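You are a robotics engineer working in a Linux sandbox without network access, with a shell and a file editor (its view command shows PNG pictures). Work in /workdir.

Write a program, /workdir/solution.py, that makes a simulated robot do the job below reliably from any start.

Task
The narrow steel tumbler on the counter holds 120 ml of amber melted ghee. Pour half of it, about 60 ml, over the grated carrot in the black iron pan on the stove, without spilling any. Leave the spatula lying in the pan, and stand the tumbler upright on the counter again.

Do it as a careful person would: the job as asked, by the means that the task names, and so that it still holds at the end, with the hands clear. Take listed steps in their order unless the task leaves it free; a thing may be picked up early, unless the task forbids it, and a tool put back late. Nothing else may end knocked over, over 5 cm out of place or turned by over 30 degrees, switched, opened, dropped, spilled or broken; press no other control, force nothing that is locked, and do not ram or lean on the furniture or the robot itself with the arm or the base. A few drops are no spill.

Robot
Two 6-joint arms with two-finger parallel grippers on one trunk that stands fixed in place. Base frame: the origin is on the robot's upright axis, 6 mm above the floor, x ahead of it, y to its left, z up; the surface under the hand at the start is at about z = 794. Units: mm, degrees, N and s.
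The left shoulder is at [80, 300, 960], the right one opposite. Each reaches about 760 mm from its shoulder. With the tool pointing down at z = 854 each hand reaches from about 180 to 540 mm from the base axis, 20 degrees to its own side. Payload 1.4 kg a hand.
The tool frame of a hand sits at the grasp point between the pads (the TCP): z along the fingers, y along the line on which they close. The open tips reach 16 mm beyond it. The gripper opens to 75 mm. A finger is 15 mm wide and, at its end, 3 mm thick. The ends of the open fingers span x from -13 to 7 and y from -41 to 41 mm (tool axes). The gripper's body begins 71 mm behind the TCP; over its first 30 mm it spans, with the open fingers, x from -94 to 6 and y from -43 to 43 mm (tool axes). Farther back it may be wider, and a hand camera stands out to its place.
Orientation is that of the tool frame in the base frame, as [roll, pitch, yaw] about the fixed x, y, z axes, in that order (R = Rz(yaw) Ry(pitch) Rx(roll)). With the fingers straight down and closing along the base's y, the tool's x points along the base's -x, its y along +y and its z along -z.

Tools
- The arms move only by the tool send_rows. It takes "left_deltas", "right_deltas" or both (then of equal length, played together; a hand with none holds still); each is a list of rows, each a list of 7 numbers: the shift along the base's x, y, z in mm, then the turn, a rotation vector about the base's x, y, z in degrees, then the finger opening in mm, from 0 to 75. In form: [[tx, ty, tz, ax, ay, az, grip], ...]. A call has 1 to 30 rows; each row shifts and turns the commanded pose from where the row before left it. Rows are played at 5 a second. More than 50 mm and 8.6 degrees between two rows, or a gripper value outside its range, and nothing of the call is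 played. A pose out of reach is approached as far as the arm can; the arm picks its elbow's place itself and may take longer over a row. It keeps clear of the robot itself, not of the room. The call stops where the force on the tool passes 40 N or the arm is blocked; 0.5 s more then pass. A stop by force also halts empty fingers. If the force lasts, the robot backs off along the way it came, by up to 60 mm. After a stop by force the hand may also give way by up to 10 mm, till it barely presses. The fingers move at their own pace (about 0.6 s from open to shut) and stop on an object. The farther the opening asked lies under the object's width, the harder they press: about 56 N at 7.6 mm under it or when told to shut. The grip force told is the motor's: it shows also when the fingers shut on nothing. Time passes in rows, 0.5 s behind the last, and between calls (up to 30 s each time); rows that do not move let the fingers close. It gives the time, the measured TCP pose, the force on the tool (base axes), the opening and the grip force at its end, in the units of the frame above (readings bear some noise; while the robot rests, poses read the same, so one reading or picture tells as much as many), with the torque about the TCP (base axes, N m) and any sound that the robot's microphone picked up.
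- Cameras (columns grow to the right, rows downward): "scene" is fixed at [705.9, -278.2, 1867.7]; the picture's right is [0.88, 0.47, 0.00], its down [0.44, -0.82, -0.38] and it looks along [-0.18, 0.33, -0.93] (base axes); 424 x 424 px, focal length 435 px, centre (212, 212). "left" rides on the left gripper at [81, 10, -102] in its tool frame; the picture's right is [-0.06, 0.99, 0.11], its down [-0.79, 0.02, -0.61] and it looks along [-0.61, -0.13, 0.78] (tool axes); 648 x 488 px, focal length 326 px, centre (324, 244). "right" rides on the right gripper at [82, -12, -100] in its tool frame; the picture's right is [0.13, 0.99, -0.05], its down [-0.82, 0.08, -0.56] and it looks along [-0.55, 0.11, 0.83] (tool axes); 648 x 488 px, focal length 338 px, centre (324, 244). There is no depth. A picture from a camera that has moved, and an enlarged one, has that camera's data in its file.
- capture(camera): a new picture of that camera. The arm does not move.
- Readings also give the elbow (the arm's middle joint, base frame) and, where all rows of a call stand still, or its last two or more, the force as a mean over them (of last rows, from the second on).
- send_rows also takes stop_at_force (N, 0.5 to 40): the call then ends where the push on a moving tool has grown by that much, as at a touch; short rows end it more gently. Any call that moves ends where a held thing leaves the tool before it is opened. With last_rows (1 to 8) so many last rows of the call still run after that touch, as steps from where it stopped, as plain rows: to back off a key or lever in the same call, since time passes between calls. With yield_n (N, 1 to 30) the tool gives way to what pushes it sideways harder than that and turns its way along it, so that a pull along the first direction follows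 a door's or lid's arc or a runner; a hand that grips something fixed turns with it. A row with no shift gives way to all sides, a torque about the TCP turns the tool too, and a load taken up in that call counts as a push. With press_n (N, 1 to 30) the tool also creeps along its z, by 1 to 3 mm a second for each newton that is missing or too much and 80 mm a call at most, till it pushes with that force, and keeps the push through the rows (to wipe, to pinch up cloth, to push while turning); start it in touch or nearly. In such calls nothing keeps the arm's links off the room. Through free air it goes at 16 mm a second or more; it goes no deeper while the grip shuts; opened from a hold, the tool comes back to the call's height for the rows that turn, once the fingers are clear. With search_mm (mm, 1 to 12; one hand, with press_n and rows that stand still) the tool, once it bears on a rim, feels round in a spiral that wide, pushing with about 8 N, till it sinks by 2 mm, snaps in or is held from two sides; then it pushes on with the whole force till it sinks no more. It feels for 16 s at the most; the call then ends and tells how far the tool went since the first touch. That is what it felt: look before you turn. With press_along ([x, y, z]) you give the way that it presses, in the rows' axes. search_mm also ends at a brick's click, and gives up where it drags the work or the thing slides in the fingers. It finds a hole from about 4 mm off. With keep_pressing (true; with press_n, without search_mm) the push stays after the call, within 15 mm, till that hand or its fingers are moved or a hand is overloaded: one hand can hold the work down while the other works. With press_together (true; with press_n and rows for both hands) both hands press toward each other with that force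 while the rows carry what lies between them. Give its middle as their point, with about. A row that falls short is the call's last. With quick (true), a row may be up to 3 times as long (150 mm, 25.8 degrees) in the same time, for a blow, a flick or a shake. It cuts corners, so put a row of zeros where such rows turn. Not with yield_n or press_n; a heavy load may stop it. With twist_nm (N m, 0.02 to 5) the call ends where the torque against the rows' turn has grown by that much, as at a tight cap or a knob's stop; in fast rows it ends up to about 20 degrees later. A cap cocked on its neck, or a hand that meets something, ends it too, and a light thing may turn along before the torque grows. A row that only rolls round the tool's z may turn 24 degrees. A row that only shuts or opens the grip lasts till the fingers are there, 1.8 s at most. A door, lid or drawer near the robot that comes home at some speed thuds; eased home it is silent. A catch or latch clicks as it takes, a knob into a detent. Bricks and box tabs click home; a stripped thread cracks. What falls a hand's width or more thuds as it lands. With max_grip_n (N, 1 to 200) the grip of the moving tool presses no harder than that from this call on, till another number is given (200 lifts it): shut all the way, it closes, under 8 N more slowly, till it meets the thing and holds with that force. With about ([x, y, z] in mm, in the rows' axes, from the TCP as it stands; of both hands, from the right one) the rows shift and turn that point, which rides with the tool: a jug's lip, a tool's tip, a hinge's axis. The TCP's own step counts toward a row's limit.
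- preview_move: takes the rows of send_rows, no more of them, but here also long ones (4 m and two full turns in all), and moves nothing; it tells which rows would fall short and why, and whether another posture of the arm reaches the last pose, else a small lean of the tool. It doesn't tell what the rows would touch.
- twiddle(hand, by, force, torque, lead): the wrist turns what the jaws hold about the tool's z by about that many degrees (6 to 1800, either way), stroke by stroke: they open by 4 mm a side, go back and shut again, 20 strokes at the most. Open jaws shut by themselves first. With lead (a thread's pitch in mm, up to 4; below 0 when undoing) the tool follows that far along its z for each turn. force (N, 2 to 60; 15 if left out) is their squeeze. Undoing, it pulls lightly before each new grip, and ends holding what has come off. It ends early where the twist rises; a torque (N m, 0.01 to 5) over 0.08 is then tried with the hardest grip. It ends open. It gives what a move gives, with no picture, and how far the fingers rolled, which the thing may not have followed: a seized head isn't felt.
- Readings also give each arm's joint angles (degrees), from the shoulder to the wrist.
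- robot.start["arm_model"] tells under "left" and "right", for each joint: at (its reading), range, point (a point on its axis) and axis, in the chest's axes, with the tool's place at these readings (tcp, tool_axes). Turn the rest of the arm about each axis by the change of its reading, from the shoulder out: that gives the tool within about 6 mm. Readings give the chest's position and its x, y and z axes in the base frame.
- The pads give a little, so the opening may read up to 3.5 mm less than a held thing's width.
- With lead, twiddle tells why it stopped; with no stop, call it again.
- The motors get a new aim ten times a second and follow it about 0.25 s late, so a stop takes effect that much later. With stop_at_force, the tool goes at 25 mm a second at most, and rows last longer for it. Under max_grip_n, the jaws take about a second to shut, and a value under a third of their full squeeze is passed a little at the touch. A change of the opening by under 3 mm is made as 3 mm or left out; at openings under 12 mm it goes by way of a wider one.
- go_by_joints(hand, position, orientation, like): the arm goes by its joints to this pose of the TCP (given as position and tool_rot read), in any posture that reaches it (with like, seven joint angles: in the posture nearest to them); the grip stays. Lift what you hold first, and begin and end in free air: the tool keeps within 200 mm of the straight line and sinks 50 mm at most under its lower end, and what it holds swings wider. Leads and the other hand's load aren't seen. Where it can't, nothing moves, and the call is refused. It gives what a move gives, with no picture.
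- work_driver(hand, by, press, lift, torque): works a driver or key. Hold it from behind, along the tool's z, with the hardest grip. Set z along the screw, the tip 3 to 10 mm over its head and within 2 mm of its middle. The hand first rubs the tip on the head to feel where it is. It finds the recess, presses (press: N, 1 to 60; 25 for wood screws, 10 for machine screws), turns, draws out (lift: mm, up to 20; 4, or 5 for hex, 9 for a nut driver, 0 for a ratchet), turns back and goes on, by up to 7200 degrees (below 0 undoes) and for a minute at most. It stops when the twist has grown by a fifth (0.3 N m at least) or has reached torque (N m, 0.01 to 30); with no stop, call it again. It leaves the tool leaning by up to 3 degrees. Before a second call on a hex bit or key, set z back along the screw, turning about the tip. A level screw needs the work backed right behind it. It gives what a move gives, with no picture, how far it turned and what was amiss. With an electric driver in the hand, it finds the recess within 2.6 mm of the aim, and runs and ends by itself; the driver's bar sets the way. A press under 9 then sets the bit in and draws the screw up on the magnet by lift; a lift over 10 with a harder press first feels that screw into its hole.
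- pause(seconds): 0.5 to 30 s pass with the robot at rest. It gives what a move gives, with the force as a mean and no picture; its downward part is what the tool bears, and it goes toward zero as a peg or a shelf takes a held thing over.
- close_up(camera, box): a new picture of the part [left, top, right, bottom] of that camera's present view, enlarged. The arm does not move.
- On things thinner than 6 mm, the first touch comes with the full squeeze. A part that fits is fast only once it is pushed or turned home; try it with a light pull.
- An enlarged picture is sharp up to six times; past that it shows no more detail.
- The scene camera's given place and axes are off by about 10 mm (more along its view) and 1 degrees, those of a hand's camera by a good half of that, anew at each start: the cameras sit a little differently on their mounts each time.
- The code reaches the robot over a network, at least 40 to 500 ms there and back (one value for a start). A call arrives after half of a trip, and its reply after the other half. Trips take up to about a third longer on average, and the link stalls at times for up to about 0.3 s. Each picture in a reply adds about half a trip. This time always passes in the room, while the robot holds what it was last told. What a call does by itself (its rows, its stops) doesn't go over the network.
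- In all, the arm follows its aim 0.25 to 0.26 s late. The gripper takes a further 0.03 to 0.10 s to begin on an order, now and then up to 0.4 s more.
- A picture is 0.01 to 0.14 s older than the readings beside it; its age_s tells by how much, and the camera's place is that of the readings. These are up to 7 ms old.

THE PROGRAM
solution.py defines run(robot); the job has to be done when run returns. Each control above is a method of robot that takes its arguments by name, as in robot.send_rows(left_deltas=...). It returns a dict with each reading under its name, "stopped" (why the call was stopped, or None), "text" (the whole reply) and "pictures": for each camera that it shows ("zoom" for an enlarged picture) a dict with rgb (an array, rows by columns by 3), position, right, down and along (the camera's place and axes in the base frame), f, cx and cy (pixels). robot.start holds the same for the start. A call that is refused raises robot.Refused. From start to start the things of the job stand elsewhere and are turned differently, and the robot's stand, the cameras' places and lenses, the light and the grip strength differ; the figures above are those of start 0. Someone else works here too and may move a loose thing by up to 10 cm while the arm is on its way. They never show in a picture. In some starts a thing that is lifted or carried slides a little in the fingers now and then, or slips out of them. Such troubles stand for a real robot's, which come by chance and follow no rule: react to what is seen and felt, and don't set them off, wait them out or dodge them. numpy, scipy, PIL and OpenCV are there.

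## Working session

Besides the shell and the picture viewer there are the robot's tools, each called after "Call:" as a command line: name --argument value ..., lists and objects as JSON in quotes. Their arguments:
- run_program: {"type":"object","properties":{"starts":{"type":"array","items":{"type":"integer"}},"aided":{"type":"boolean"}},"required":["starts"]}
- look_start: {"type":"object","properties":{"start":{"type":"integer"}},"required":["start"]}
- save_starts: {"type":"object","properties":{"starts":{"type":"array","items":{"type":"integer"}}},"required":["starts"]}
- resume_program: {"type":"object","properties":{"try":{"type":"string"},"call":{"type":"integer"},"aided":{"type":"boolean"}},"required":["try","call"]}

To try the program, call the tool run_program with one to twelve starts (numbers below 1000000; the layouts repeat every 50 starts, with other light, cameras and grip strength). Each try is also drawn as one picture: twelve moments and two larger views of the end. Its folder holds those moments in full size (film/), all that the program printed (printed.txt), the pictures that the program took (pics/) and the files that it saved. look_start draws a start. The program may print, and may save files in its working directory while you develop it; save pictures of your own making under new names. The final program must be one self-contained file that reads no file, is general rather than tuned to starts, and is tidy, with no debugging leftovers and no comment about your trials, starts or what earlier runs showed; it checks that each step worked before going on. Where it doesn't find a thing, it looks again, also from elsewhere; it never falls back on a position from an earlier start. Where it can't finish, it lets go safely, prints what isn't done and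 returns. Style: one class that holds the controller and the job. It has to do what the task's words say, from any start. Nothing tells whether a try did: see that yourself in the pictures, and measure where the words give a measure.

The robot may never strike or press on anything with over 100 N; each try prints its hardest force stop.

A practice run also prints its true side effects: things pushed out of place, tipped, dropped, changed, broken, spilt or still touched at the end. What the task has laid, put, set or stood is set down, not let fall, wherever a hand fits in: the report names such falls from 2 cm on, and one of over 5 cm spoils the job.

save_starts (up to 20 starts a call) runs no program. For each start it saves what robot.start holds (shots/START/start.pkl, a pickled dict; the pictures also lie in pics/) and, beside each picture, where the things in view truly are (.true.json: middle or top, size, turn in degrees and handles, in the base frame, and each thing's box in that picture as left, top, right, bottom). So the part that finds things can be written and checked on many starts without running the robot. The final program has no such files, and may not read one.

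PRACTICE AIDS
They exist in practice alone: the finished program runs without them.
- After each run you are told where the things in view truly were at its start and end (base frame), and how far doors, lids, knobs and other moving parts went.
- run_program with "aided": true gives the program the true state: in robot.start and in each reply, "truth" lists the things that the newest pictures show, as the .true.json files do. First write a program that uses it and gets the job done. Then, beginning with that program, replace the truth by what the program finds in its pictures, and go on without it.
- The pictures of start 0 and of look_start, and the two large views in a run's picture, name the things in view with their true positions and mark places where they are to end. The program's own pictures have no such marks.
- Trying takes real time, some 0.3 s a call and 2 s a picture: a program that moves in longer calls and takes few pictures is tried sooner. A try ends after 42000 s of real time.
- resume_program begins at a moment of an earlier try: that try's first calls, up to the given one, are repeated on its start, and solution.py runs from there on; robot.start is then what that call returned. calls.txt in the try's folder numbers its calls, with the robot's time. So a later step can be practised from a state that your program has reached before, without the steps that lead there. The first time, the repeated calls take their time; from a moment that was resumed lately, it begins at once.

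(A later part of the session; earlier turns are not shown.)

```bash
cd /workdir/dev; ls; wc -l sol.py wrap.py; sed -n 1,420p sol.py
```

```text
base.py
crop.py
data.py
dg.py
e1.py
e2.py
e3.py
e4.py
e5.py
e6.py
e7.py
e8.py
ed.py
ev.py
f1.py
f2.py
g2.py
hold.py
kin.py
m0.png
m1.png
mk.sh
mkset.py
mont.py
p1.py
p2.py
s.png
s2.png
set.pkl
sheet.py
show.py
sm.py
sol.py
sol_v1.py
t1.py
t10.py
t11.py
t12.py
t13.py
t14.py
t15.py
t16.py
t17.py
t18.py
t19.py
t2.py
t20.py
t21.py
t22.py
t23.py
t24.py
t3.py
t4.py
t5.py
t6.py
t7.py
t8.py
t9.py
t_c.py
t_feas.py
t_grip.py
t_ik.py
t_prof.py
t_reach.py
t_top.py
tab.py
tr.sh
v1.py
v2.py
v3.py
wrap.py
  979 sol.py
   49 wrap.py
 1028 total
"""Pour half of the ghee from the steel tumbler over the carrot in the pan.

The tumbler is taken from the side with the fingers slanting down, so that the hand's camera
looks straight into it. That camera guides the grasp and gauges the ghee, upright and tilted.

A posture is [bearing, reach, height, pitch, swing, roll]: the wrist's place about the arm's
upright axis, the last link's angle under the horizontal, and the last two joints. Units are
mm, degrees and ml.
"""
import contextlib
import itertools

import cv2
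import numpy as np
from scipy.ndimage import gaussian_filter1d
from scipy.optimize import brentq, least_squares
from scipy.spatial.transform import Rotation

X, Y, UP = np.eye(3)
SIDES = {"left": 1, "right": -1}

# The arm, and balls (x, y, z, radius in the tool frame) that cover the hand.
SHOULDER, UPPER_ARM, FOREARM, LAST_LINK = (20, 960), 264, 252.2, 74
WRIST = np.array([-44, 0, -166.25])
MAX_SPAN, MAX_ROLL = 515, 115
HAND_BALLS = np.array(
    [(x, side * y, z, r) for side in (1, -1) for x, y, z, r in (
        (0, 40, 8, 8), (-10, 43, -20, 16), (-8, 50, -58, 16), (-45, 48, -45, 16),
        (-88, 50, -62, 16), (-8, 30, -83, 14), (-80, 30, -83, 14))]
    + [(-44, 0, -110, 30), (-44, 0, -145, 30), (-44, 0, -175, 36), (-80, 0, -107, 18),
       (20, 0, -111, 8), (50, 0, -111, 8), (88, 0, -111, 24)], float)
HAND_OUTLINE = np.array([(6, 62, -47), (-50, 70, -90)])
FINGER_EDGES = np.array([
    [(6, 37, 10), (6, 40.8, -45)], [(-9, 37.5, 9.5), (-45, 37.5, -40)],
    [(6, 41, 12), (6, 44.8, -8)], [(6, 45.5, -12), (6, 60, -47)],
    [(5, 37.5, 14.2), (-5, 37.5, 14)], [(6, 42, -62), (6, 58, -62)]])

# The tumbler. Levels count from its inner floor.
RIM_RADIUS, RIM_HEIGHT, DEPTH = 36.2, 97, 96
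FLOOR_RADIUS, NECK_RADIUS, NECK_LEVEL = 25.2, 33.2, 91
TAPER = (NECK_RADIUS - FLOOR_RADIUS) / NECK_LEVEL
SEAM_RADIUS, REFRACTIVE_INDEX = 24.4, 1.35
PORTION = 60
CLINGING = 3  # what runs back from the lip and the wall when the tumbler is righted

# The grasp: the tumbler's axis and the level way ahead, in the tool frame.
SLANT = np.radians(45)
AXIS = np.array([np.cos(SLANT), 0, -np.sin(SLANT)])
AHEAD = np.cross(AXIS, Y)
GRIP_HEIGHT, GRIP_FORCE, OPEN, LIFT = 61, 30, 75, 16
USUAL_HOLD = (RIM_HEIGHT - GRIP_HEIGHT) * AXIS, AXIS
APPROACH = ((85, 100), (45, 48), (20, 21), (0, 0))  # behind and above the grasp
TUMBLER_BALLS = np.array([[*AXIS * at, r] for at, r in ((-38, 31), (-5, 33), (27, 39))])

# The cooker, from the middle of the pan's rim, with x toward the wall.
PAN_RADIUS, PAN_HEIGHT, CARROT_DEPTH = 148, 209, 18
SPATULA = np.array([[-10.0, -30, -15], [-303, -89, 38]])
PAN_HANDLE = np.array([[-84, 130, 0], [-91, 142, 34], [-64, 166, 49], [-30, 155, 36], [-22, 152, -1]])
KNOB = np.array([-196, 0, -154])
STOVE_MIDDLE, STOVE_HALF = np.array([-14, 221, -161]), np.array([160, 374, 48])
ROUGH_COUNTER = 794
AMPLE_ROOM, ENOUGH_ROOM = 40, 24
THROW, FARTHEST_LANDING = 8, 108
ROUNDS = 8


def unit(vectors):
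    return vectors / np.linalg.norm(vectors, axis=-1, keepdims=True)


def length(vectors):
    return np.linalg.norm(vectors, axis=-1)


def angle(a, b):
    return np.degrees(np.arccos(np.clip(a @ b, -1, 1)))


def spokes(axis, count):
    """Unit vectors spread evenly round an axis."""
    first = unit(np.cross(axis, [0.3, 1, 0.1]))
    turns = np.linspace(0, 2 * np.pi, count, endpoint=False)[:, None]
    return np.cos(turns) * first + np.sin(turns) * np.cross(axis, first)


def tipped(axis, angles):
    """An axis tipped by two small angles at right angles to each other."""
    return unit(axis + np.radians(angles) @ spokes(axis, 4)[:2])


def cube(step, count):
    """A grid of offsets, count steps to either side along each axis."""
    return step * (np.indices([2 * count + 1] * 3).reshape(3, -1).T - count)


def box_distance(excess):
    """Signed distance from a box or cylinder, given how far a point is beyond each face."""
    return length(np.maximum(excess, 0)) + np.minimum(excess.max(-1), 0)


def post_distance(points, top, radius):
    offset = points - top
    return box_distance(np.stack([length(offset[..., :2]) - radius, offset[..., 2]], -1))


def rod_distance(points, a, b):
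    along = np.clip((points - a) @ (b - a) / length(b - a) ** 2, 0, 1)
    return length(points - a - along[..., None] * (b - a))


def project(picture, points):
    offset = points - picture["position"]
    scale = picture["f"] / (offset @ picture["along"])
    return np.stack([picture["cx"] + scale * (offset @ picture["right"]),
                     picture["cy"] + scale * (offset @ picture["down"])], -1)


def rays(picture, pixels):
    return picture["along"] + ((pixels[..., :1] - picture["cx"]) * picture["right"]
                               + (pixels[..., 1:] - picture["cy"]) * picture["down"]) / picture["f"]


def on_plane(picture, pixels, point, normal):
    ways = rays(picture, pixels)
    reach = ((point - picture["position"]) @ normal) / (ways @ normal)
    return picture["position"] + ways * reach[..., None]


def sample(image, pixels):
    """The image's values at the pixels, NaN outside it."""
    grid = np.asarray(pixels, np.float32).reshape(-1, pixels.shape[-2], 2)
    values = cv2.remap(image, grid, None, cv2.INTER_LINEAR, borderValue=np.nan)
    return values.reshape(pixels.shape[:-1])


def blur(image, sigma):
    return cv2.GaussianBlur(image, (0, 0), sigma)


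def brightness(picture):
    return np.log(picture["rgb"].astype(np.float32).mean(2) + 12)


def outlines(mask, speck):
    mask = cv2.morphologyEx(mask.astype(np.uint8), cv2.MORPH_OPEN, np.ones((speck, speck)))
    return [c[:, 0] for c in cv2.findContours(mask, cv2.RETR_EXTERNAL, cv2.CHAIN_APPROX_NONE)[0]]


class GheePourer:
    """The controller and the job. A step that fails its check raises RuntimeError."""

    def __init__(self, robot):
        self.robot = robot
        self.reply = robot.start
        self.random = np.random.default_rng(0)
        self.aim = {hand: self.posture(hand) for hand in SIDES}
        self.sag = {hand: np.zeros(6) for hand in SIDES}  # the aim less the posture reached
        self.parked = {hand: np.array([30.0 * side, 250, 1200, 60, 0, 0]) for hand, side in SIDES.items()}
        self.camera_shift = {}
        self.shift = np.zeros(3)  # a place by the arm's readings less that by the scene camera
        self.lean = np.zeros(3)  # turns the true upright into the one by the arm's readings
        self.pan = self.cooker_axes = self.foot = None  # by the scene camera
        self.pots = []
        self.hand = self.picture = None  # the arm at work and its camera's last picture
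        self.stand = None  # the tumbler's place and the lean there, while the hand is at it
        self.held = None  # the held tumbler's rim and axis, in the tool frame
        self.squeeze = 0  # the opening that holds it
        self.plan = None  # the way to pour, while the tumbler is over the pan
        self.full = self.remaining = None

    # Kinematics. These take one posture or any array of them.

    @staticmethod
    def arm_base(hand):
        return np.array([60.0, 300 * SIDES[hand], 0])

    @staticmethod
    def wrist_axes(posture):
        """The way outward, the last link's way, the swing's axis and the tool's axes."""
        bearing, pitch, swing, roll = (np.radians(posture[..., k, None]) for k in (0, 3, 4, 5))
        outward = np.cos(bearing) * X + np.sin(bearing) * Y
        across = np.cross(UP, outward)
        link = np.cos(pitch) * outward - np.sin(pitch) * UP
        hinge = np.cross(link, across)
        z = np.cos(swing) * link + np.sin(swing) * across
        x = np.sin(roll) * np.cross(hinge, z) - np.cos(roll) * hinge
        return outward, link, hinge, np.stack([x, np.cross(z, x), z], -1)

    def tool_pose(self, hand, posture):
        outward, _, _, axes = self.wrist_axes(posture)
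        wrist = self.arm_base(hand) + posture[..., 1:2] * outward + posture[..., 2:3] * UP
        return wrist - axes @ WRIST, axes

    def read_pose(self, hand):
        axes = Rotation.from_euler("xyz", self.reply[hand + "_tool_rot"], degrees=True)
        return np.array(self.reply[hand + "_position"], float), axes.as_matrix()

    def posture(self, hand):
        """The posture that the arm reads."""
        place, axes = self.read_pose(hand)
        x, _, z = axes.T
        wrist = place + axes @ WRIST - self.arm_base(hand)
        outward = unit(wrist * [1, 1, 0])
        across = np.cross(UP, outward)
        hinge = unit(np.cross(z, across))
        bearing, *hand_angles = np.degrees([
            np.arctan2(wrist[1], wrist[0]), np.arctan2(-z[2], z @ outward),
            np.arcsin(z @ across), np.arctan2(x @ np.cross(hinge, z), -x @ hinge)])
        return np.array([bearing, wrist @ outward, wrist[2], *hand_angles])

    def posture_for(self, hand, point, place, upward, roll):
        """The posture that puts a point of the tool at a place, with a way of the tool upward."""
        cos, sin = np.cos(np.radians(roll)), np.sin(np.radians(roll))
        pitch = np.degrees(np.arccos(sin * upward[1] - cos * upward[0]))
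        swing = np.degrees(np.arctan2(sin * upward[0] + cos * upward[1], -upward[2]))
        lever = self.wrist_axes(np.array([0, 0, 0, pitch, swing, roll]))[3] @ (point - WRIST)
        x, y, z = np.moveaxis(place - self.arm_base(hand), -1, 0)
        reach = np.sqrt(np.maximum(x * x + y * y - lever[1] ** 2, 0))
        bearing = np.degrees(np.arctan2(y, x) - np.arctan2(lever[1], reach))
        parts = np.broadcast_arrays(bearing, reach - lever[0], z - lever[2], pitch, swing, roll)
        return np.stack(parts, -1)

    @staticmethod
    def arm_shape(posture):
        """The upper arm's angle from upright (radians), and about how many mm the joints spare."""
        pitch = np.radians(posture[..., 3])
        out = posture[..., 1] - SHOULDER[0] - LAST_LINK * np.cos(pitch)
        up = posture[..., 2] - SHOULDER[1] + LAST_LINK * np.sin(pitch)
        span = np.hypot(out, up)
        bend = (span ** 2 - UPPER_ARM ** 2 - FOREARM ** 2) / (2 * UPPER_ARM * FOREARM)
        elbow = np.arccos(np.clip(bend, -1, 1))
        upper = np.arctan2(out, up) - np.arctan2(FOREARM * np.sin(elbow),
                                                 UPPER_ARM + FOREARM * np.cos(elbow))
        wrist = np.degrees(pitch - upper - elbow) + 90
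        return upper, np.min([MAX_SPAN - span, span - 150, 2 * (101 - wrist), 2 * (wrist + 74)], 0)

    @staticmethod
    def within_reach(posture, spare=0):
        """The posture, drawn in as far as the stretched arm needs."""
        pitch = np.radians(posture[..., 3])
        up = posture[..., 2] - SHOULDER[1] + LAST_LINK * np.sin(pitch)
        out = np.sqrt(np.maximum((MAX_SPAN - spare) ** 2 - up ** 2, 0))
        posture = posture.copy()
        posture[..., 1] = np.minimum(posture[..., 1], SHOULDER[0] + out + LAST_LINK * np.cos(pitch))
        posture[..., 5] = np.clip(posture[..., 5], -MAX_ROLL - 1, MAX_ROLL + 1)
        return posture

    # Motion.

    def play(self, hand, rows, **options):
        """Send rows; if they end early, take up the aim from where the arm is."""
        opening = OPEN if self.held is None else self.squeeze
        rows = [[*map(float, row), opening] for row in rows]
        for first in range(0, len(rows), 30):
            self.reply = self.robot.send_rows(**{hand + "_deltas": rows[first:first + 30]}, **options)
            if self.reply["stopped"] or "out of reach" in self.reply["text"]:
                self.aim[hand] = self.posture(hand) + self.sag[hand]
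                raise RuntimeError(f"the {hand} arm stopped: {self.reply['stopped'] or 'out of reach'}")

    def drive(self, hand, aim, speed):
        """Lead the aim to a posture, kept within the joints' ranges, at speed mm a row."""
        aim = self.within_reach(aim)
        change = aim - self.aim[hand]
        travel = max(length(change * [9, 1, 1, 3, 3, 1]), 5 * length(change * [1, 0, 0, 1, 1, 1]))
        count = int(travel / speed) + 1
        places, axes = self.tool_pose(hand, np.linspace(self.aim[hand], aim, count + 1))
        turns = Rotation.from_matrix(axes[1:] @ axes[:-1].transpose(0, 2, 1)).as_rotvec(degrees=True)
        rows = []
        for row in np.hstack([np.diff(places, axis=0), turns]):
            parts = int(max(length(row[:3]) / 48, length(row[3:]) / 8)) + 1
            rows += [row / parts] * parts
        self.aim[hand] = aim
        self.play(hand, rows)

    def move(self, hand, posture, speed=12, settle=0):
        """Go to a posture, learning how far the soft joints stay behind their aim."""
        for _ in range(settle + 1):
            self.drive(hand, posture + self.sag[hand], speed)
            self.sag[hand] += 0.8 * (self.aim[hand] - self.posture(hand) - self.sag[hand])
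            miss = length(self.read_pose(hand)[0] - self.tool_pose(hand, posture)[0])
            if miss < 3:
                return
        if miss > 45:
            raise RuntimeError(f"the {hand} hand is {miss:.0f} mm off its aim")

    def travel(self, hand, goal):
        """Go to a posture by way of two others, chosen for room on a short way."""
        start = self.posture(hand)
        best = np.array([[0, 0, 40, 0.3], [0, 0, 40, 0.7]])
        for spread in (1, 1, 0.5, 0.25, 0.12):
            tries = best + spread * self.random.normal(size=(80, 2, 4)) * [15, 80, 80, 0.3]
            tries[0] = best
            vias = start + np.clip(tries[..., 3:], 0, 1) * (goal - start)
            vias[..., :3] += tries[..., :3]
            knots = np.insert(np.insert(vias, 0, start, axis=1), 3, goal, axis=1)
            legs = np.diff(knots, axis=1)
            path = knots[:, :-1, None] + np.linspace(0.04, 1, 14)[:, None] * legs[:, :, None]
            room = self.room(hand, path, self.held is not None, travelling=True)
            strain = np.maximum(8 - self.arm_shape(path)[1], 0)
            toll = 1 + (np.maximum(65 - room, 0) / 15) ** 3 + strain ** 2
            costs = (toll.mean(2) * length(legs * [7, 1, 1, 2, 2, 1])).sum(1)
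            choice = costs.argmin()
            best = tries[choice]
        if room[choice].min() < min(8, room[choice, 0, 0] - 3, room[choice, -1, -1] - 3):
            raise RuntimeError("there is no free way for the arm")
        for knot in knots[choice, 1:]:
            self.move(hand, knot, 35 if self.held is None else 20)

    # Planning.

    def room(self, hand, posture, holding, travelling=False):
        """The least distance between the arm in a posture and the things round it."""
        outward, link, hinge, axes = self.wrist_axes(posture)
        wrist = self.arm_base(hand) + posture[..., 1:2] * outward + posture[..., 2:3] * UP
        knuckle = wrist - LAST_LINK * link
        upper = self.arm_shape(posture)[0][..., None]
        elbow = (self.arm_base(hand) + (SHOULDER[0] + UPPER_ARM * np.sin(upper)) * outward
                 + (SHOULDER[1] + UPPER_ARM * np.cos(upper)) * UP)
        arm = [wrist + 62 * hinge, (wrist + knuckle) / 2 + 30 * hinge]
        arm += [knuckle + (elbow - knuckle) * part for part in (0, 0.25, 0.5)]
        balls = np.vstack([HAND_BALLS * [1, 0.88, 1, 1], TUMBLER_BALLS]) if holding else HAND_BALLS
        points = wrist[..., None, :] + (balls[:, :3] - WRIST) @ np.swapaxes(axes, -1, -2)
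        points = np.concatenate([points, np.stack(arm, -2)], -2)
        seen = points - self.shift
        local = (seen - self.pan) @ self.cooker_axes
        distances = [
            box_distance(abs(points - 863 * UP) - [192, 415, 32]),
            post_distance(points, self.arm_base(hand) * [1, -1, 1] + 1250 * UP, 70),
            box_distance(abs(local - STOVE_MIDDLE) - STOVE_HALF),
            np.maximum(length(local - 70 * UP) - 165, local[..., 2] - 7),
            length(local - KNOB) - 24,
            rod_distance(local, *SPATULA) - 10]
        distances += [rod_distance(local, a, b) - 8 for a, b in zip(PAN_HANDLE, PAN_HANDLE[1:])]
        distances += [post_distance(seen, top, radius) for top, radius in self.pots]
        if travelling:
            distances.append(seen[..., 2] - self.foot[2] + 35)
            if not holding:
                distances.append(post_distance(seen, self.foot + RIM_HEIGHT * UP, 130) + 15)
        return (np.min(distances, 0) - np.append(balls[:, 3], [40] * len(arm))).min(-1)

    def beside(self, hand, foot, roll, behind=0, above=0):
        """The posture behind and above the grasp of a tumbler that stands at foot."""
        rim, axis = self.held or USUAL_HOLD
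        point = rim - (RIM_HEIGHT + above) * axis + behind * AHEAD
        return self.posture_for(hand, point, foot, unit(axis + np.cross(self.lean, axis)), roll)

    def best_grasp(self, hand, side, feet):
        """The room and the roll of the best grasp from one side, for tumblers at these places."""
        rolls = side * np.arange(MAX_ROLL, 59, -4)
        rooms = []
        for roll in rolls:
            way = np.array([self.beside(hand, feet + self.shift, roll, *step)
                            for step in (*APPROACH, (0, LIFT))])
            room = np.minimum(self.room(hand, way, False), 2 * self.arm_shape(way)[1] - 10)
            room[0] -= 8
            rooms.append(np.minimum(room.min(0), AMPLE_ROOM))
        return np.max(rooms, 0), rolls[np.argmax(rooms, 0)]

    def best_place(self, *grasps):
        """A free place between the stove and the counter's edge that suits all these grasps."""
        here = (self.foot - self.pan) @ self.cooker_axes
        local = here + 20 * np.mgrid[-12:13, -12:31, 0:1].reshape(3, -1).T
        local = local[(abs(local[:, 0] + 370) < 85) & (abs(local[:, 1] - 20) < 220)]
        feet = self.pan + local @ self.cooker_axes.T
        fits = [self.best_grasp(hand, side, feet) for hand, side in grasps]
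        room = np.min([room for room, _ in fits]
                      + [post_distance(feet, top, radius) - 50 for top, radius in self.pots], 0)
        best = np.argmax(room - 0.03 * length(feet - self.foot))
        return feet[best], fits[0][1][best]

    def tilted(self, hand, plan, tilt):
        """The posture at a tilt, with the lip as near the planned spot as the arm reaches.

        Until the ghee nears the lip, the hand stays farther back and higher.
        """
        side, heading, swing, spot = plan
        lip, spout, axis = self.spout(side, heading)
        upward = np.cos(np.radians(tilt)) * axis - np.sin(np.radians(tilt)) * spout
        upward = unit(upward + np.cross(self.lean, upward))
        share = np.clip(-np.tan(np.radians(swing)) * upward[2] / length(upward[:2]), -1, 1)
        roll = 180 - np.degrees(np.arcsin(share) + np.arctan2(side * upward[1], upward[0]))
        early = max(self.brim_tilt(self.remaining) - 3 - tilt, 0)
        place = spot + self.shift + 3 * early * UP
        posture = self.posture_for(hand, lip, place, upward, side * min(roll, MAX_ROLL))
        posture = self.within_reach(posture + self.sag[hand], 1.5) - self.sag[hand]
        return posture - [0, 2 * early, 0, 0, 0, 0]

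    def spout(self, side, heading):
        """In the tool frame: the lip that pours, the way from the axis to it, and the axis."""
        rim, axis = self.held or USUAL_HOLD
        way = np.cos(np.radians(heading)) * AHEAD - side * np.sin(np.radians(heading)) * Y
        way = unit(way - (way @ axis) * axis)
        return rim + RIM_RADIUS * way, way, axis

    def landing(self, plan, place, axes):
        """Where the ghee comes down from a pose of the tool, from the middle of the pan."""
        lip, _, axis = self.spout(*plan[:2])
        stream = place + axes @ (lip + THROW * axis)
        return ((stream - self.shift - self.pan) @ self.cooker_axes)[..., :2]

    def best_pour(self, hand, side):
        """The merit (below 0: unfit) and the plan of a low pour, well inside the carrot."""
        local = np.mgrid[-90:1:10, -70:71:10, 60:121:10].reshape(3, -1).T.astype(float)
        local = local[abs(length(local[:, :2]) - 72) < 20]
        spots = self.pan + local @ self.cooker_axes.T
        onset = self.brim_tilt(self.remaining)
        tilts = onset - 3, onset + 3, self.brim_tilt(self.to_keep()) + 2
        best = -np.inf, None
        for heading, swing in itertools.product((60, 70, 78, 85, 92), (-20, -5, 10)):
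            plan = side, heading, swing, spots
            way = np.array([self.tilted(hand, plan, tilt) for tilt in tilts])
            landings = self.landing(plan, *self.tool_pose(hand, way[1:]))
            off_middle = length(landings).max(0)
            off_spatula = rod_distance(landings, *SPATULA[:, :2]).min(0)
            fit = np.flatnonzero((off_middle < FARTHEST_LANDING) & (off_spatula > 38))
            if not len(fit):
                continue
            room = self.room(hand, way[:, fit], True).min(0)
            merit = (100 - 0.3 * (local[fit, 2] - 60) - 0.015 * (off_middle[fit] - 45) ** 2
                     - 0.1 * np.maximum(32 - room, 0) ** 2 - 0.5 * np.maximum(60 - off_spatula[fit], 0))
```

```bash
cd /workdir/dev; sed -n 420,800p sol.py
```

```text
                     - 0.1 * np.maximum(32 - room, 0) ** 2 - 0.5 * np.maximum(60 - off_spatula[fit], 0))
            if merit.max() > best[0]:
                best = merit.max(), (side, heading, swing, spots[fit[merit.argmax()]])
        return best

    # Shapes in pictures.

    @staticmethod
    def edge_strength(picture, points, ways, sigma, strictness=0):
        """From 0 to 1: how clearly edges show at these points, running these ways."""
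        down, right = np.gradient(blur(brightness(picture), sigma))
        pixels = project(picture, points)
        along = unit(project(picture, points + ways) - pixels) @ [1, 1j]
        slope = np.nan_to_num(sample(right, pixels) + 1j * sample(down, pixels)) / along
        step = sigma * np.maximum(abs(slope.imag) - strictness * abs(slope.real), 0)
        return step / (step + 0.08)

    @staticmethod
    def ring_votes(field, radius, width):
        """How well a field of doubled edge angles (complex) fits a ring round each cell."""
        size = int(radius + 4 * width)
        y, x = np.mgrid[-size:size + 1, -size:size + 1]
        ring = np.exp(-0.5 * ((np.hypot(x, y) - radius) / width) ** 2)
        ring = ring / ring.sum() * np.exp(2j * np.arctan2(y, x))
        return cv2.filter2D(field.real, -1, ring.real) + cv2.filter2D(field.imag, -1, ring.imag)

    def find_ring(self, picture, near, axis, radius, shade, cell, reach, spread):
        """The middle and the score of a thin ring, bright (shade 1) or dark (shade -1)."""
        border = int(radius * (1 + spread) / cell) + 4
        steps = cell * np.arange(-border - reach // cell, border + reach // cell + 1)
        a, b = spokes(axis, 4)[:2]
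        grid = near + steps[None, :, None] * a + steps[:, None, None] * b
        image = blur(shade * sample(brightness(picture), project(picture, grid)), 0.5)
        thin = cv2.morphologyEx(image, cv2.MORPH_TOPHAT, cv2.getStructuringElement(cv2.MORPH_ELLIPSE, (5, 5)))
        xx, yy, xy = (np.nan_to_num(cv2.Sobel(blur(-thin, 1), -1, *order)) / 4
                      for order in ((2, 0), (0, 2), (1, 1)))
        line, field = np.maximum(xx + yy, 0), xx - yy + 2j * xy
        field *= line / (line + 0.02) / (abs(field) + 1e-6)
        sizes = np.arange(radius * (1 - spread), radius * (1 + spread), cell)
        inner = np.s_[border:-border, border:-border]
        votes = np.array([self.ring_votes(field, size / cell, 1)[inner] for size in sizes])
        k, row, column = np.unravel_index(votes.argmax(), votes.shape)
        eye = picture["position"]
        return eye + (grid[inner][row, column] - eye) * radius / sizes[k], votes.max()

    def round_things(self, picture, height, radius, least):
        """The middles of round outlines at about this height, the clearest first."""
        x, y = np.meshgrid(np.arange(150, 950, 2.0), np.arange(-950, 950, 2.0))
        grid = np.stack([x, y, np.full_like(x, height)], -1)
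        image = blur(sample(brightness(picture), project(picture, grid)), 0.8)
        down, right = np.nan_to_num(np.gradient(image))
        field = (right + 1j * down) ** 2
        votes = self.ring_votes(field / (abs(field) + 0.001), radius / 2, 1.25)
        peaks = (votes == cv2.dilate(votes, np.ones((radius, radius)))) & (votes > least)
        return grid[peaks][np.argsort(-votes[peaks])]

    @staticmethod
    def trace_ring(picture, middle, axis, radius, shade, step, reach):
        """Pixels on a thin bright or dark line that runs near a circle."""
        radii = radius + np.arange(-reach - 10 * step, reach + 10 * step, step)
        pixels = project(picture, middle + radii[:, None] * spokes(axis, 120)[:, None])
        cuts = shade * gaussian_filter1d(sample(brightness(picture), pixels), 2, axis=1)
        rise = np.maximum(cuts[:, 10:-10] - cuts[:, :-20], 0)
        fall = np.maximum(cuts[:, 10:-10] - cuts[:, 20:], 0)
        line = np.nan_to_num(np.sqrt(rise * fall))
        return pixels[np.arange(len(line)), 10 + line.argmax(1)][line.max(1) > 0.04]

    @staticmethod
    def is_carrot(picture):
        colour = np.log(blur(picture["rgb"].astype(np.float32), 1) + 8)
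        redness = colour[..., 0] - colour[..., 1]
        return redness > np.percentile(redness, 30) + 0.22

    # The gauge.

    @staticmethod
    def volume(level, tilt=0):
        """The ml under a surface that crosses the tilted tumbler's axis at this level."""
        levels = np.arange(0.25, NECK_LEVEL, 0.5)
        radii = FLOOR_RADIUS + TAPER * levels
        chord = np.clip((levels - level) / max(np.tan(np.radians(tilt)), 0.02) / radii, -1, 1)
        return (radii ** 2 * (np.arccos(chord) - chord * np.sqrt(1 - chord ** 2))).sum() / 2000

    def brim_tilt(self, amount):
        """The tilt at which the tumbler just holds this many ml."""
        def excess(tilt):
            return self.volume(NECK_LEVEL - NECK_RADIUS * np.tan(np.radians(tilt)), tilt) - amount
        return brentq(excess, 1, 89)

    def to_keep(self):
        full = self.full or self.remaining
        return full - (full / 2 + PORTION) / 2

    @staticmethod
    def ghee_edge(picture, rim, axis, upright):
        """Pixels where the ghee meets the steel."""
        red, green, blue = np.moveaxis(picture["rgb"].astype(np.float32) + 6, -1, 0)
        yellow = blur(np.log((red + green) / 2 / blue), 0.8)
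        corners = project(picture, rim + (RIM_RADIUS - 1.7) * spokes(axis, 120))
        mouth = cv2.fillPoly(np.zeros(yellow.shape, np.uint8), [corners.round().astype(np.int32)], 1)
        tints = yellow[mouth > 0]
        steel = np.median(tints[tints < np.percentile(tints, 15) + 0.1])
        pools = outlines((yellow > steel + 0.13) & (mouth > 0), 3)
        if not pools:
            return np.zeros((0, 2))
        pool = max(pools, key=cv2.contourArea)[::2]
        edge = pool[cv2.erode(mouth, np.ones((7, 7)), borderValue=0)[pool[:, 1], pool[:, 0]] > 0]
        outward = unit(edge - pool.mean(0) + 1e-6)
        if len(edge) < 30:
            return edge
        if not upright:
            return (edge + 0.8 * outward)[sample(yellow, edge - 3 * outward) > steel + 0.23]
        # Seen from above, the colour fades toward the wall, and the edge is a step in brightness.
        steps = np.arange(-3, 9, 0.25)
        cuts = sample(brightness(picture), edge[:, None] + steps[:, None] * outward[:, None])
        slopes = np.nan_to_num(gaussian_filter1d(cuts, 2.5, axis=1, order=1))
        return edge + steps[6 + slopes[:, 6:-6].argmax(1), None] * outward

    @staticmethod
    def look_in(picture, pixels, rim, axis, upward, level):
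        """Follow rays into the tumbler: how far outside the pool they meet the ghee's level,
        and where on the floor, from its middle, they end."""
        floor = rim - DEPTH * axis
        surface = on_plane(picture, pixels, floor + level * axis, upward) - floor
        levels = surface @ axis
        ashore = np.maximum(length(np.cross(surface, axis)) - FLOOR_RADIUS - TAPER * levels, -levels / 2)
        ways = unit(rays(picture, pixels))
        bent = (ways - (ways @ upward)[:, None] * upward) / REFRACTIVE_INDEX
        bent -= np.sqrt(1 - length(bent) ** 2)[:, None] * upward
        ways = np.where(levels[:, None] > 0, bent, ways)
        return ashore, surface - ways * (levels / (ways @ axis))[:, None]

    def floor_seam(self, picture, state, reach):
        """Pixels on the dark line round the tumbler's floor."""
        rim, axis = state[:2]
        neck = rim - (DEPTH - NECK_LEVEL) * axis
        lines = cv2.morphologyEx(blur(brightness(picture), 0.6), cv2.MORPH_BLACKHAT, np.ones((5, 5)))
        pixels = np.argwhere(lines > 0.05)[np.argsort(-lines[lines > 0.05]), ::-1]
        pixels = pixels[length(on_plane(picture, pixels, neck, axis) - neck) < NECK_RADIUS - 2]
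        ashore, points = self.look_in(picture, pixels, *state)
        near = (abs(length(points) - SEAM_RADIUS) < reach) & (abs(ashore) > 1)
        sectors = (points[near] @ spokes(axis, 90).T).argmax(1)
        return pixels[near][np.unique(sectors, return_index=True)[1]]

    def gauge(self, picture, near, axis, reach, spread, upward=None):
        """The tumbler's rim and axis, the true upward and the ml in it, or None.

        The arguments are first guesses. Without upward, the tumbler stands.
        """
        rim, score = self.find_ring(picture, near, axis, RIM_RADIUS, 1, 0.6, reach, spread)
        if score < 0.15:
            return None
        edge = self.ghee_edge(picture, rim, axis, upward is None or angle(axis, upward) < 25)
        if len(edge) < 30:
            return None

        def state(fit):
            along = tipped(axis, fit[3:5])
            return fit[:3], along, along if upward is None else tipped(upward, fit[5:7]), fit[7]

        def misfit(fit):
            now = state(fit)
            return np.concatenate([
                (length(on_plane(picture, bead, *now[:2]) - now[0]) - RIM_RADIUS) / 0.3,
                self.look_in(picture, edge, *now)[0] / 0.3,
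                (length(self.look_in(picture, seam, *now)[1]) - SEAM_RADIUS) / 0.5, fit[3:7] / 2])

        fit = min((np.array([*rim, 0, 0, 0, 0, level]) for level in range(-30, 90, 3)),
                  key=lambda fit: np.median(abs(self.look_in(picture, edge, *state(fit))[0])))
        seam = edge[:0]
        for window in (6, 3, 1.5, 1.5):
            bead = self.trace_ring(picture, *state(fit)[:2], RIM_RADIUS, 1, 0.15, min(window, 2.5))
            result = least_squares(misfit, fit, loss="cauchy" if len(seam) else "soft_l1", ftol=1e-4)
            fit = result.x
            seam = self.floor_seam(picture, state(fit), window)
        if np.mean(abs(result.fun) < 1.7) < 0.58 or length(fit[5:7]) > 14:
            return None
        rim, along, normal, level = state(fit)
        return rim, along, normal, self.volume(level, angle(along, normal))

    # Looking.

    def calibrate(self, picture):
        """How far a hand's camera sits from its given place, by the open fingers' edges."""
        edges = np.vstack([FINGER_EDGES, FINGER_EDGES * [1, -1, 1]])
        points = np.linspace(edges[:, 0], edges[:, 1], 14).reshape(-1, 3)
        ways = np.tile(unit(edges[:, 1] - edges[:, 0]), (14, 1))
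        shift = np.zeros(3)
        for step, count, sigma in ((2, 9, 3), (0.5, 5, 1.2)):
            shifts = shift + cube(step, count)
            scores = self.edge_strength(picture, points - shifts[:, None], ways, sigma).mean(1)
            shift = shifts[scores.argmax()]
        return shift

    def capture(self, camera):
        return dict(self.robot.capture(camera=camera)["pictures"][camera])

    def hand_picture(self):
        """A picture from the working hand, with its camera's data in the tool frame."""
        picture = self.capture(self.hand)
        place, axes = self.read_pose(self.hand)
        picture["position"] = picture["position"] - place
        for key in ("position", "right", "down", "along"):
            picture[key] = picture[key] @ axes
        if self.hand not in self.camera_shift:
            self.camera_shift[self.hand] = self.calibrate(picture)
        picture["position"] += self.camera_shift[self.hand]
        self.picture = picture
        return picture

    def scene_close_up(self, middle, radius):
        scene = self.robot.start["pictures"]["scene"]
        half = radius * scene["f"] / ((middle - scene["position"]) @ scene["along"])
        pixel = np.clip(project(scene, middle), half, np.array(scene["rgb"].shape[1::-1]) - half)
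        box = [int(value) for value in (*(pixel - half), *(pixel + half))]
        return self.robot.close_up(camera="scene", box=box)["pictures"]["zoom"]

    def find_carrot(self, scene):
        """The middle of the largest patch of carrot colour that has about the pan's size."""
        height = ROUGH_COUNTER + PAN_HEIGHT - CARROT_DEPTH
        largest, middle = 12000, None
        for outline in outlines(self.is_carrot(scene), 5):
            patch = on_plane(scene, outline, height * UP, UP)[:, :2].astype(np.float32)
            centre, radius = cv2.minEnclosingCircle(patch)
            if radius < 1.25 * PAN_RADIUS and cv2.contourArea(patch) > largest:
                largest, middle = cv2.contourArea(patch), np.array([*centre, height])
        return middle

    def find_pan(self, scene):
        """Place the pan by its rim, and tell from the spatula's handle how it is turned."""
        carrot = self.find_carrot(scene)
        if carrot is None:
            return False
        picture = self.scene_close_up(carrot - 70 * X, 270)
        pan, score = self.find_ring(picture, carrot + CARROT_DEPTH * UP, UP, PAN_RADIUS, -1, 1.3, 45, 0.06)
        turns = Rotation.from_rotvec(np.radians(np.arange(-45, 45, 0.5))[:, None] * UP).as_matrix()
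        way = unit(SPATULA[1] - SPATULA[0])
        handle, across = np.linspace(*SPATULA, 54)[13:-1], 10.5 * unit(np.cross(UP, way))
        scores = np.minimum(*(
            self.edge_strength(picture, pan + side @ turns.transpose(0, 2, 1), (turns @ way)[:, None], 1.5)
            for side in (handle + across, handle - across))).mean(1)
        if score < 0.12 or scores.max() < 0.2:
            return False
        self.pan, self.cooker_axes = pan, turns[scores.argmax()]
        return True

    def find_tumbler(self, view, camera):
        """Look closely at the round things that hold something amber."""
        colour = np.log(blur(view["rgb"].astype(np.float32), 0.7) + 6)
        amber = colour[..., 0] - colour[..., 2]
        disc = np.arange(4, 37, 4)[:, None, None] * spokes(UP, 24)
        height = self.pan[2] - PAN_HEIGHT + RIM_HEIGHT
        tops = self.round_things(view, height, 35, 0.33)
        for top in sorted(tops, key=lambda top: length(top - self.pan)):
            tints = np.nan_to_num(sample(amber, project(view, top + disc)))
            if length(top - self.pan) < 240 or np.percentile(tints, 88) < np.median(tints[-1]) + 0.25:
                continue
            if camera == "scene":
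                found = self.gauge(self.scene_close_up(top, 85), top, UP, 20, 0.05)
            else:
                found = self.gauge(view, top, UP, 20, 0.15)
            if found and angle(found[1], UP) < 10:
                self.foot = found[0] - RIM_HEIGHT * UP
                self.remaining = self.remaining or found[3]
                return True
        return False

    def search_counter(self):
        """Look for the tumbler with the hands' cameras, from above the counter."""
        found = False
        for hand in sorted(SIDES, key=lambda hand: length(self.arm_base(hand) - self.pan)):
            for bearing in (20, -10, -35):
                self.move(hand, np.array([SIDES[hand] * bearing, 200, 1230, 78, 0, 0.0]), 35)
                found = self.find_tumbler(self.capture(hand), hand)
                if found:
                    break
            self.move(hand, self.parked[hand], 35)
            if found:
                break
        return found

    def survey(self):
        """Find the pan, the tumbler and the pots near it; if they don't show, look again."""
        for bearing in (30, 45, 65):
            self.clear_view(bearing)
            scene = self.capture("scene")
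            if self.find_pan(scene) and (self.find_tumbler(scene, "scene")
                                         or bearing == 65 and self.search_counter()):
                self.pots = [(pot, radius + 8) for rise, radius in ((105, 80), (82, 40))
                             for pot in self.round_things(scene, self.foot[2] + rise, radius, 0.42)
                             if radius + 25 < length((pot - self.foot)[:2]) < 400]
                return
        raise RuntimeError("the pan with the spatula or the upright tumbler is not to be seen")

    def upward(self):
        """The true upward in the working hand's tool frame."""
        read = self.read_pose(self.hand)[1][2]
        return unit(read - np.cross(self.lean, read))

    def see_standing(self, reach):
        """Place the standing tumbler by the hand's camera. Gives its rim and axis in the tool frame."""
        place, axes = self.read_pose(self.hand)
        upward = self.upward()
        near = (self.stand - place) @ axes + RIM_HEIGHT * upward
        for _ in range(2):
            found = self.gauge(self.hand_picture(), near, upward, reach + 10, 0.3)
            if found and length(np.cross(found[0] - near, upward)) < reach and angle(found[1], axes[2]) < 11:
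                rim, axis = found[:2]
                self.stand = place + axes @ (rim - RIM_HEIGHT * axis)
                self.lean = np.cross(axis, axes[2])
                return rim, axis
        raise RuntimeError("the tumbler does not stand where it was")

    def see_held(self):
        """Note how the tumbler now sits in the fingers. Gives the true upward and the ml."""
        for _ in range(3):
            found = self.gauge(self.hand_picture(), *self.held, 20, 0.45, self.upward())
            if found and self.grips():
                self.held = found[:2]
                return found[2:]
        raise RuntimeError("the tumbler with the ghee does not show in the hand")

    def grips(self):
        return 48 < self.reply[self.hand + "_finger_gap"] < 73

    def sits_well(self):
        """Whether the tumbler is held near enough as it was taken to pour from it."""
        rim, axis = self.held
        slide = rim - USUAL_HOLD[0]
        return -8 < slide @ AXIS < 16 and abs(slide @ AHEAD) < 9 and angle(axis, AXIS) < 7

    def view_of_pan(self):
        """The hand's last picture, the pose it was taken in, and where in it the pan's rim may show."""
        rim, axis = self.held
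        hand = np.vstack([rim + (RIM_RADIUS + 2) * spokes(axis, 40), HAND_OUTLINE, HAND_OUTLINE * [1, -1, 1]])
        hidden = self.is_carrot(self.picture).astype(np.float32)
        cv2.fillConvexPoly(hidden, cv2.convexHull(project(self.picture, hand).astype(np.int32)), 1)
        place, axes = self.read_pose(self.hand)
        return (self.picture, place, axes @ Rotation.from_rotvec(self.lean).as_matrix(),
                1 - cv2.morphologyEx(hidden, cv2.MORPH_CLOSE, np.ones((9, 9))))

    def see_pan(self, views):
        """Tie the arm's readings to the pan, by its rim in the hand's pictures."""
        ring = spokes(UP, 120)
        for step, count, sigma in ((3.5, 11, 2.5), (1, 6, 1.2)):
            shifts, scores = self.shift + cube(step, count), 0
            for picture, place, axes, free in views:
                points = (self.pan + shifts[:, None] + PAN_RADIUS * ring - place) @ axes
                strength = self.edge_strength(picture, points, np.cross(UP, ring) @ axes, sigma, 3)
                scores += np.nansum(strength * sample(free, project(picture, points)), 1)
            self.shift = shifts[scores.argmax()]
        self.pan_score = scores.max() / len(views)
        if scores.max() < 5 * len(views):
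            raise RuntimeError("the pan does not show under the tumbler")

    # The job.

    def clear_view(self, bearing):
        """Raise the arms that are near the stove and swing them outward."""
        carrot = self.find_carrot(self.robot.start["pictures"]["scene"])
        for hand, side in SIDES.items():
            near = carrot is None or abs(carrot[1] - self.arm_base(hand)[1]) < 650
            if (near or bearing > 30) and side * self.aim[hand][0] < bearing - 3:
                if self.read_pose(hand)[0][2] < ROUGH_COUNTER + 150:
                    self.move(hand, self.aim[hand] + [0, -20, 80, -5, 0, 0], 35)
                self.parked[hand][0] = side * bearing
                self.move(hand, self.parked[hand], 35)

    def pick_up(self, hand, roll):
        self.hand = hand
        self.travel(hand, self.beside(hand, self.foot, roll, *APPROACH[0]))
        top = self.foot + RIM_HEIGHT * UP
        seen, score = self.find_ring(self.scene_close_up(top, 100), top, UP, RIM_RADIUS, 1, 0.6, 55, 0.01)
        if score > 0.2 and length((seen - top)[:2]) > 12:
            raise RuntimeError("the tumbler has been moved")
        self.stand = self.foot
        self.see_standing(55)
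        for step in APPROACH[1:]:
            for _ in range(4):
                self.move(hand, self.beside(hand, self.stand, roll, *step))
                rim, axis = self.see_standing(15)
```

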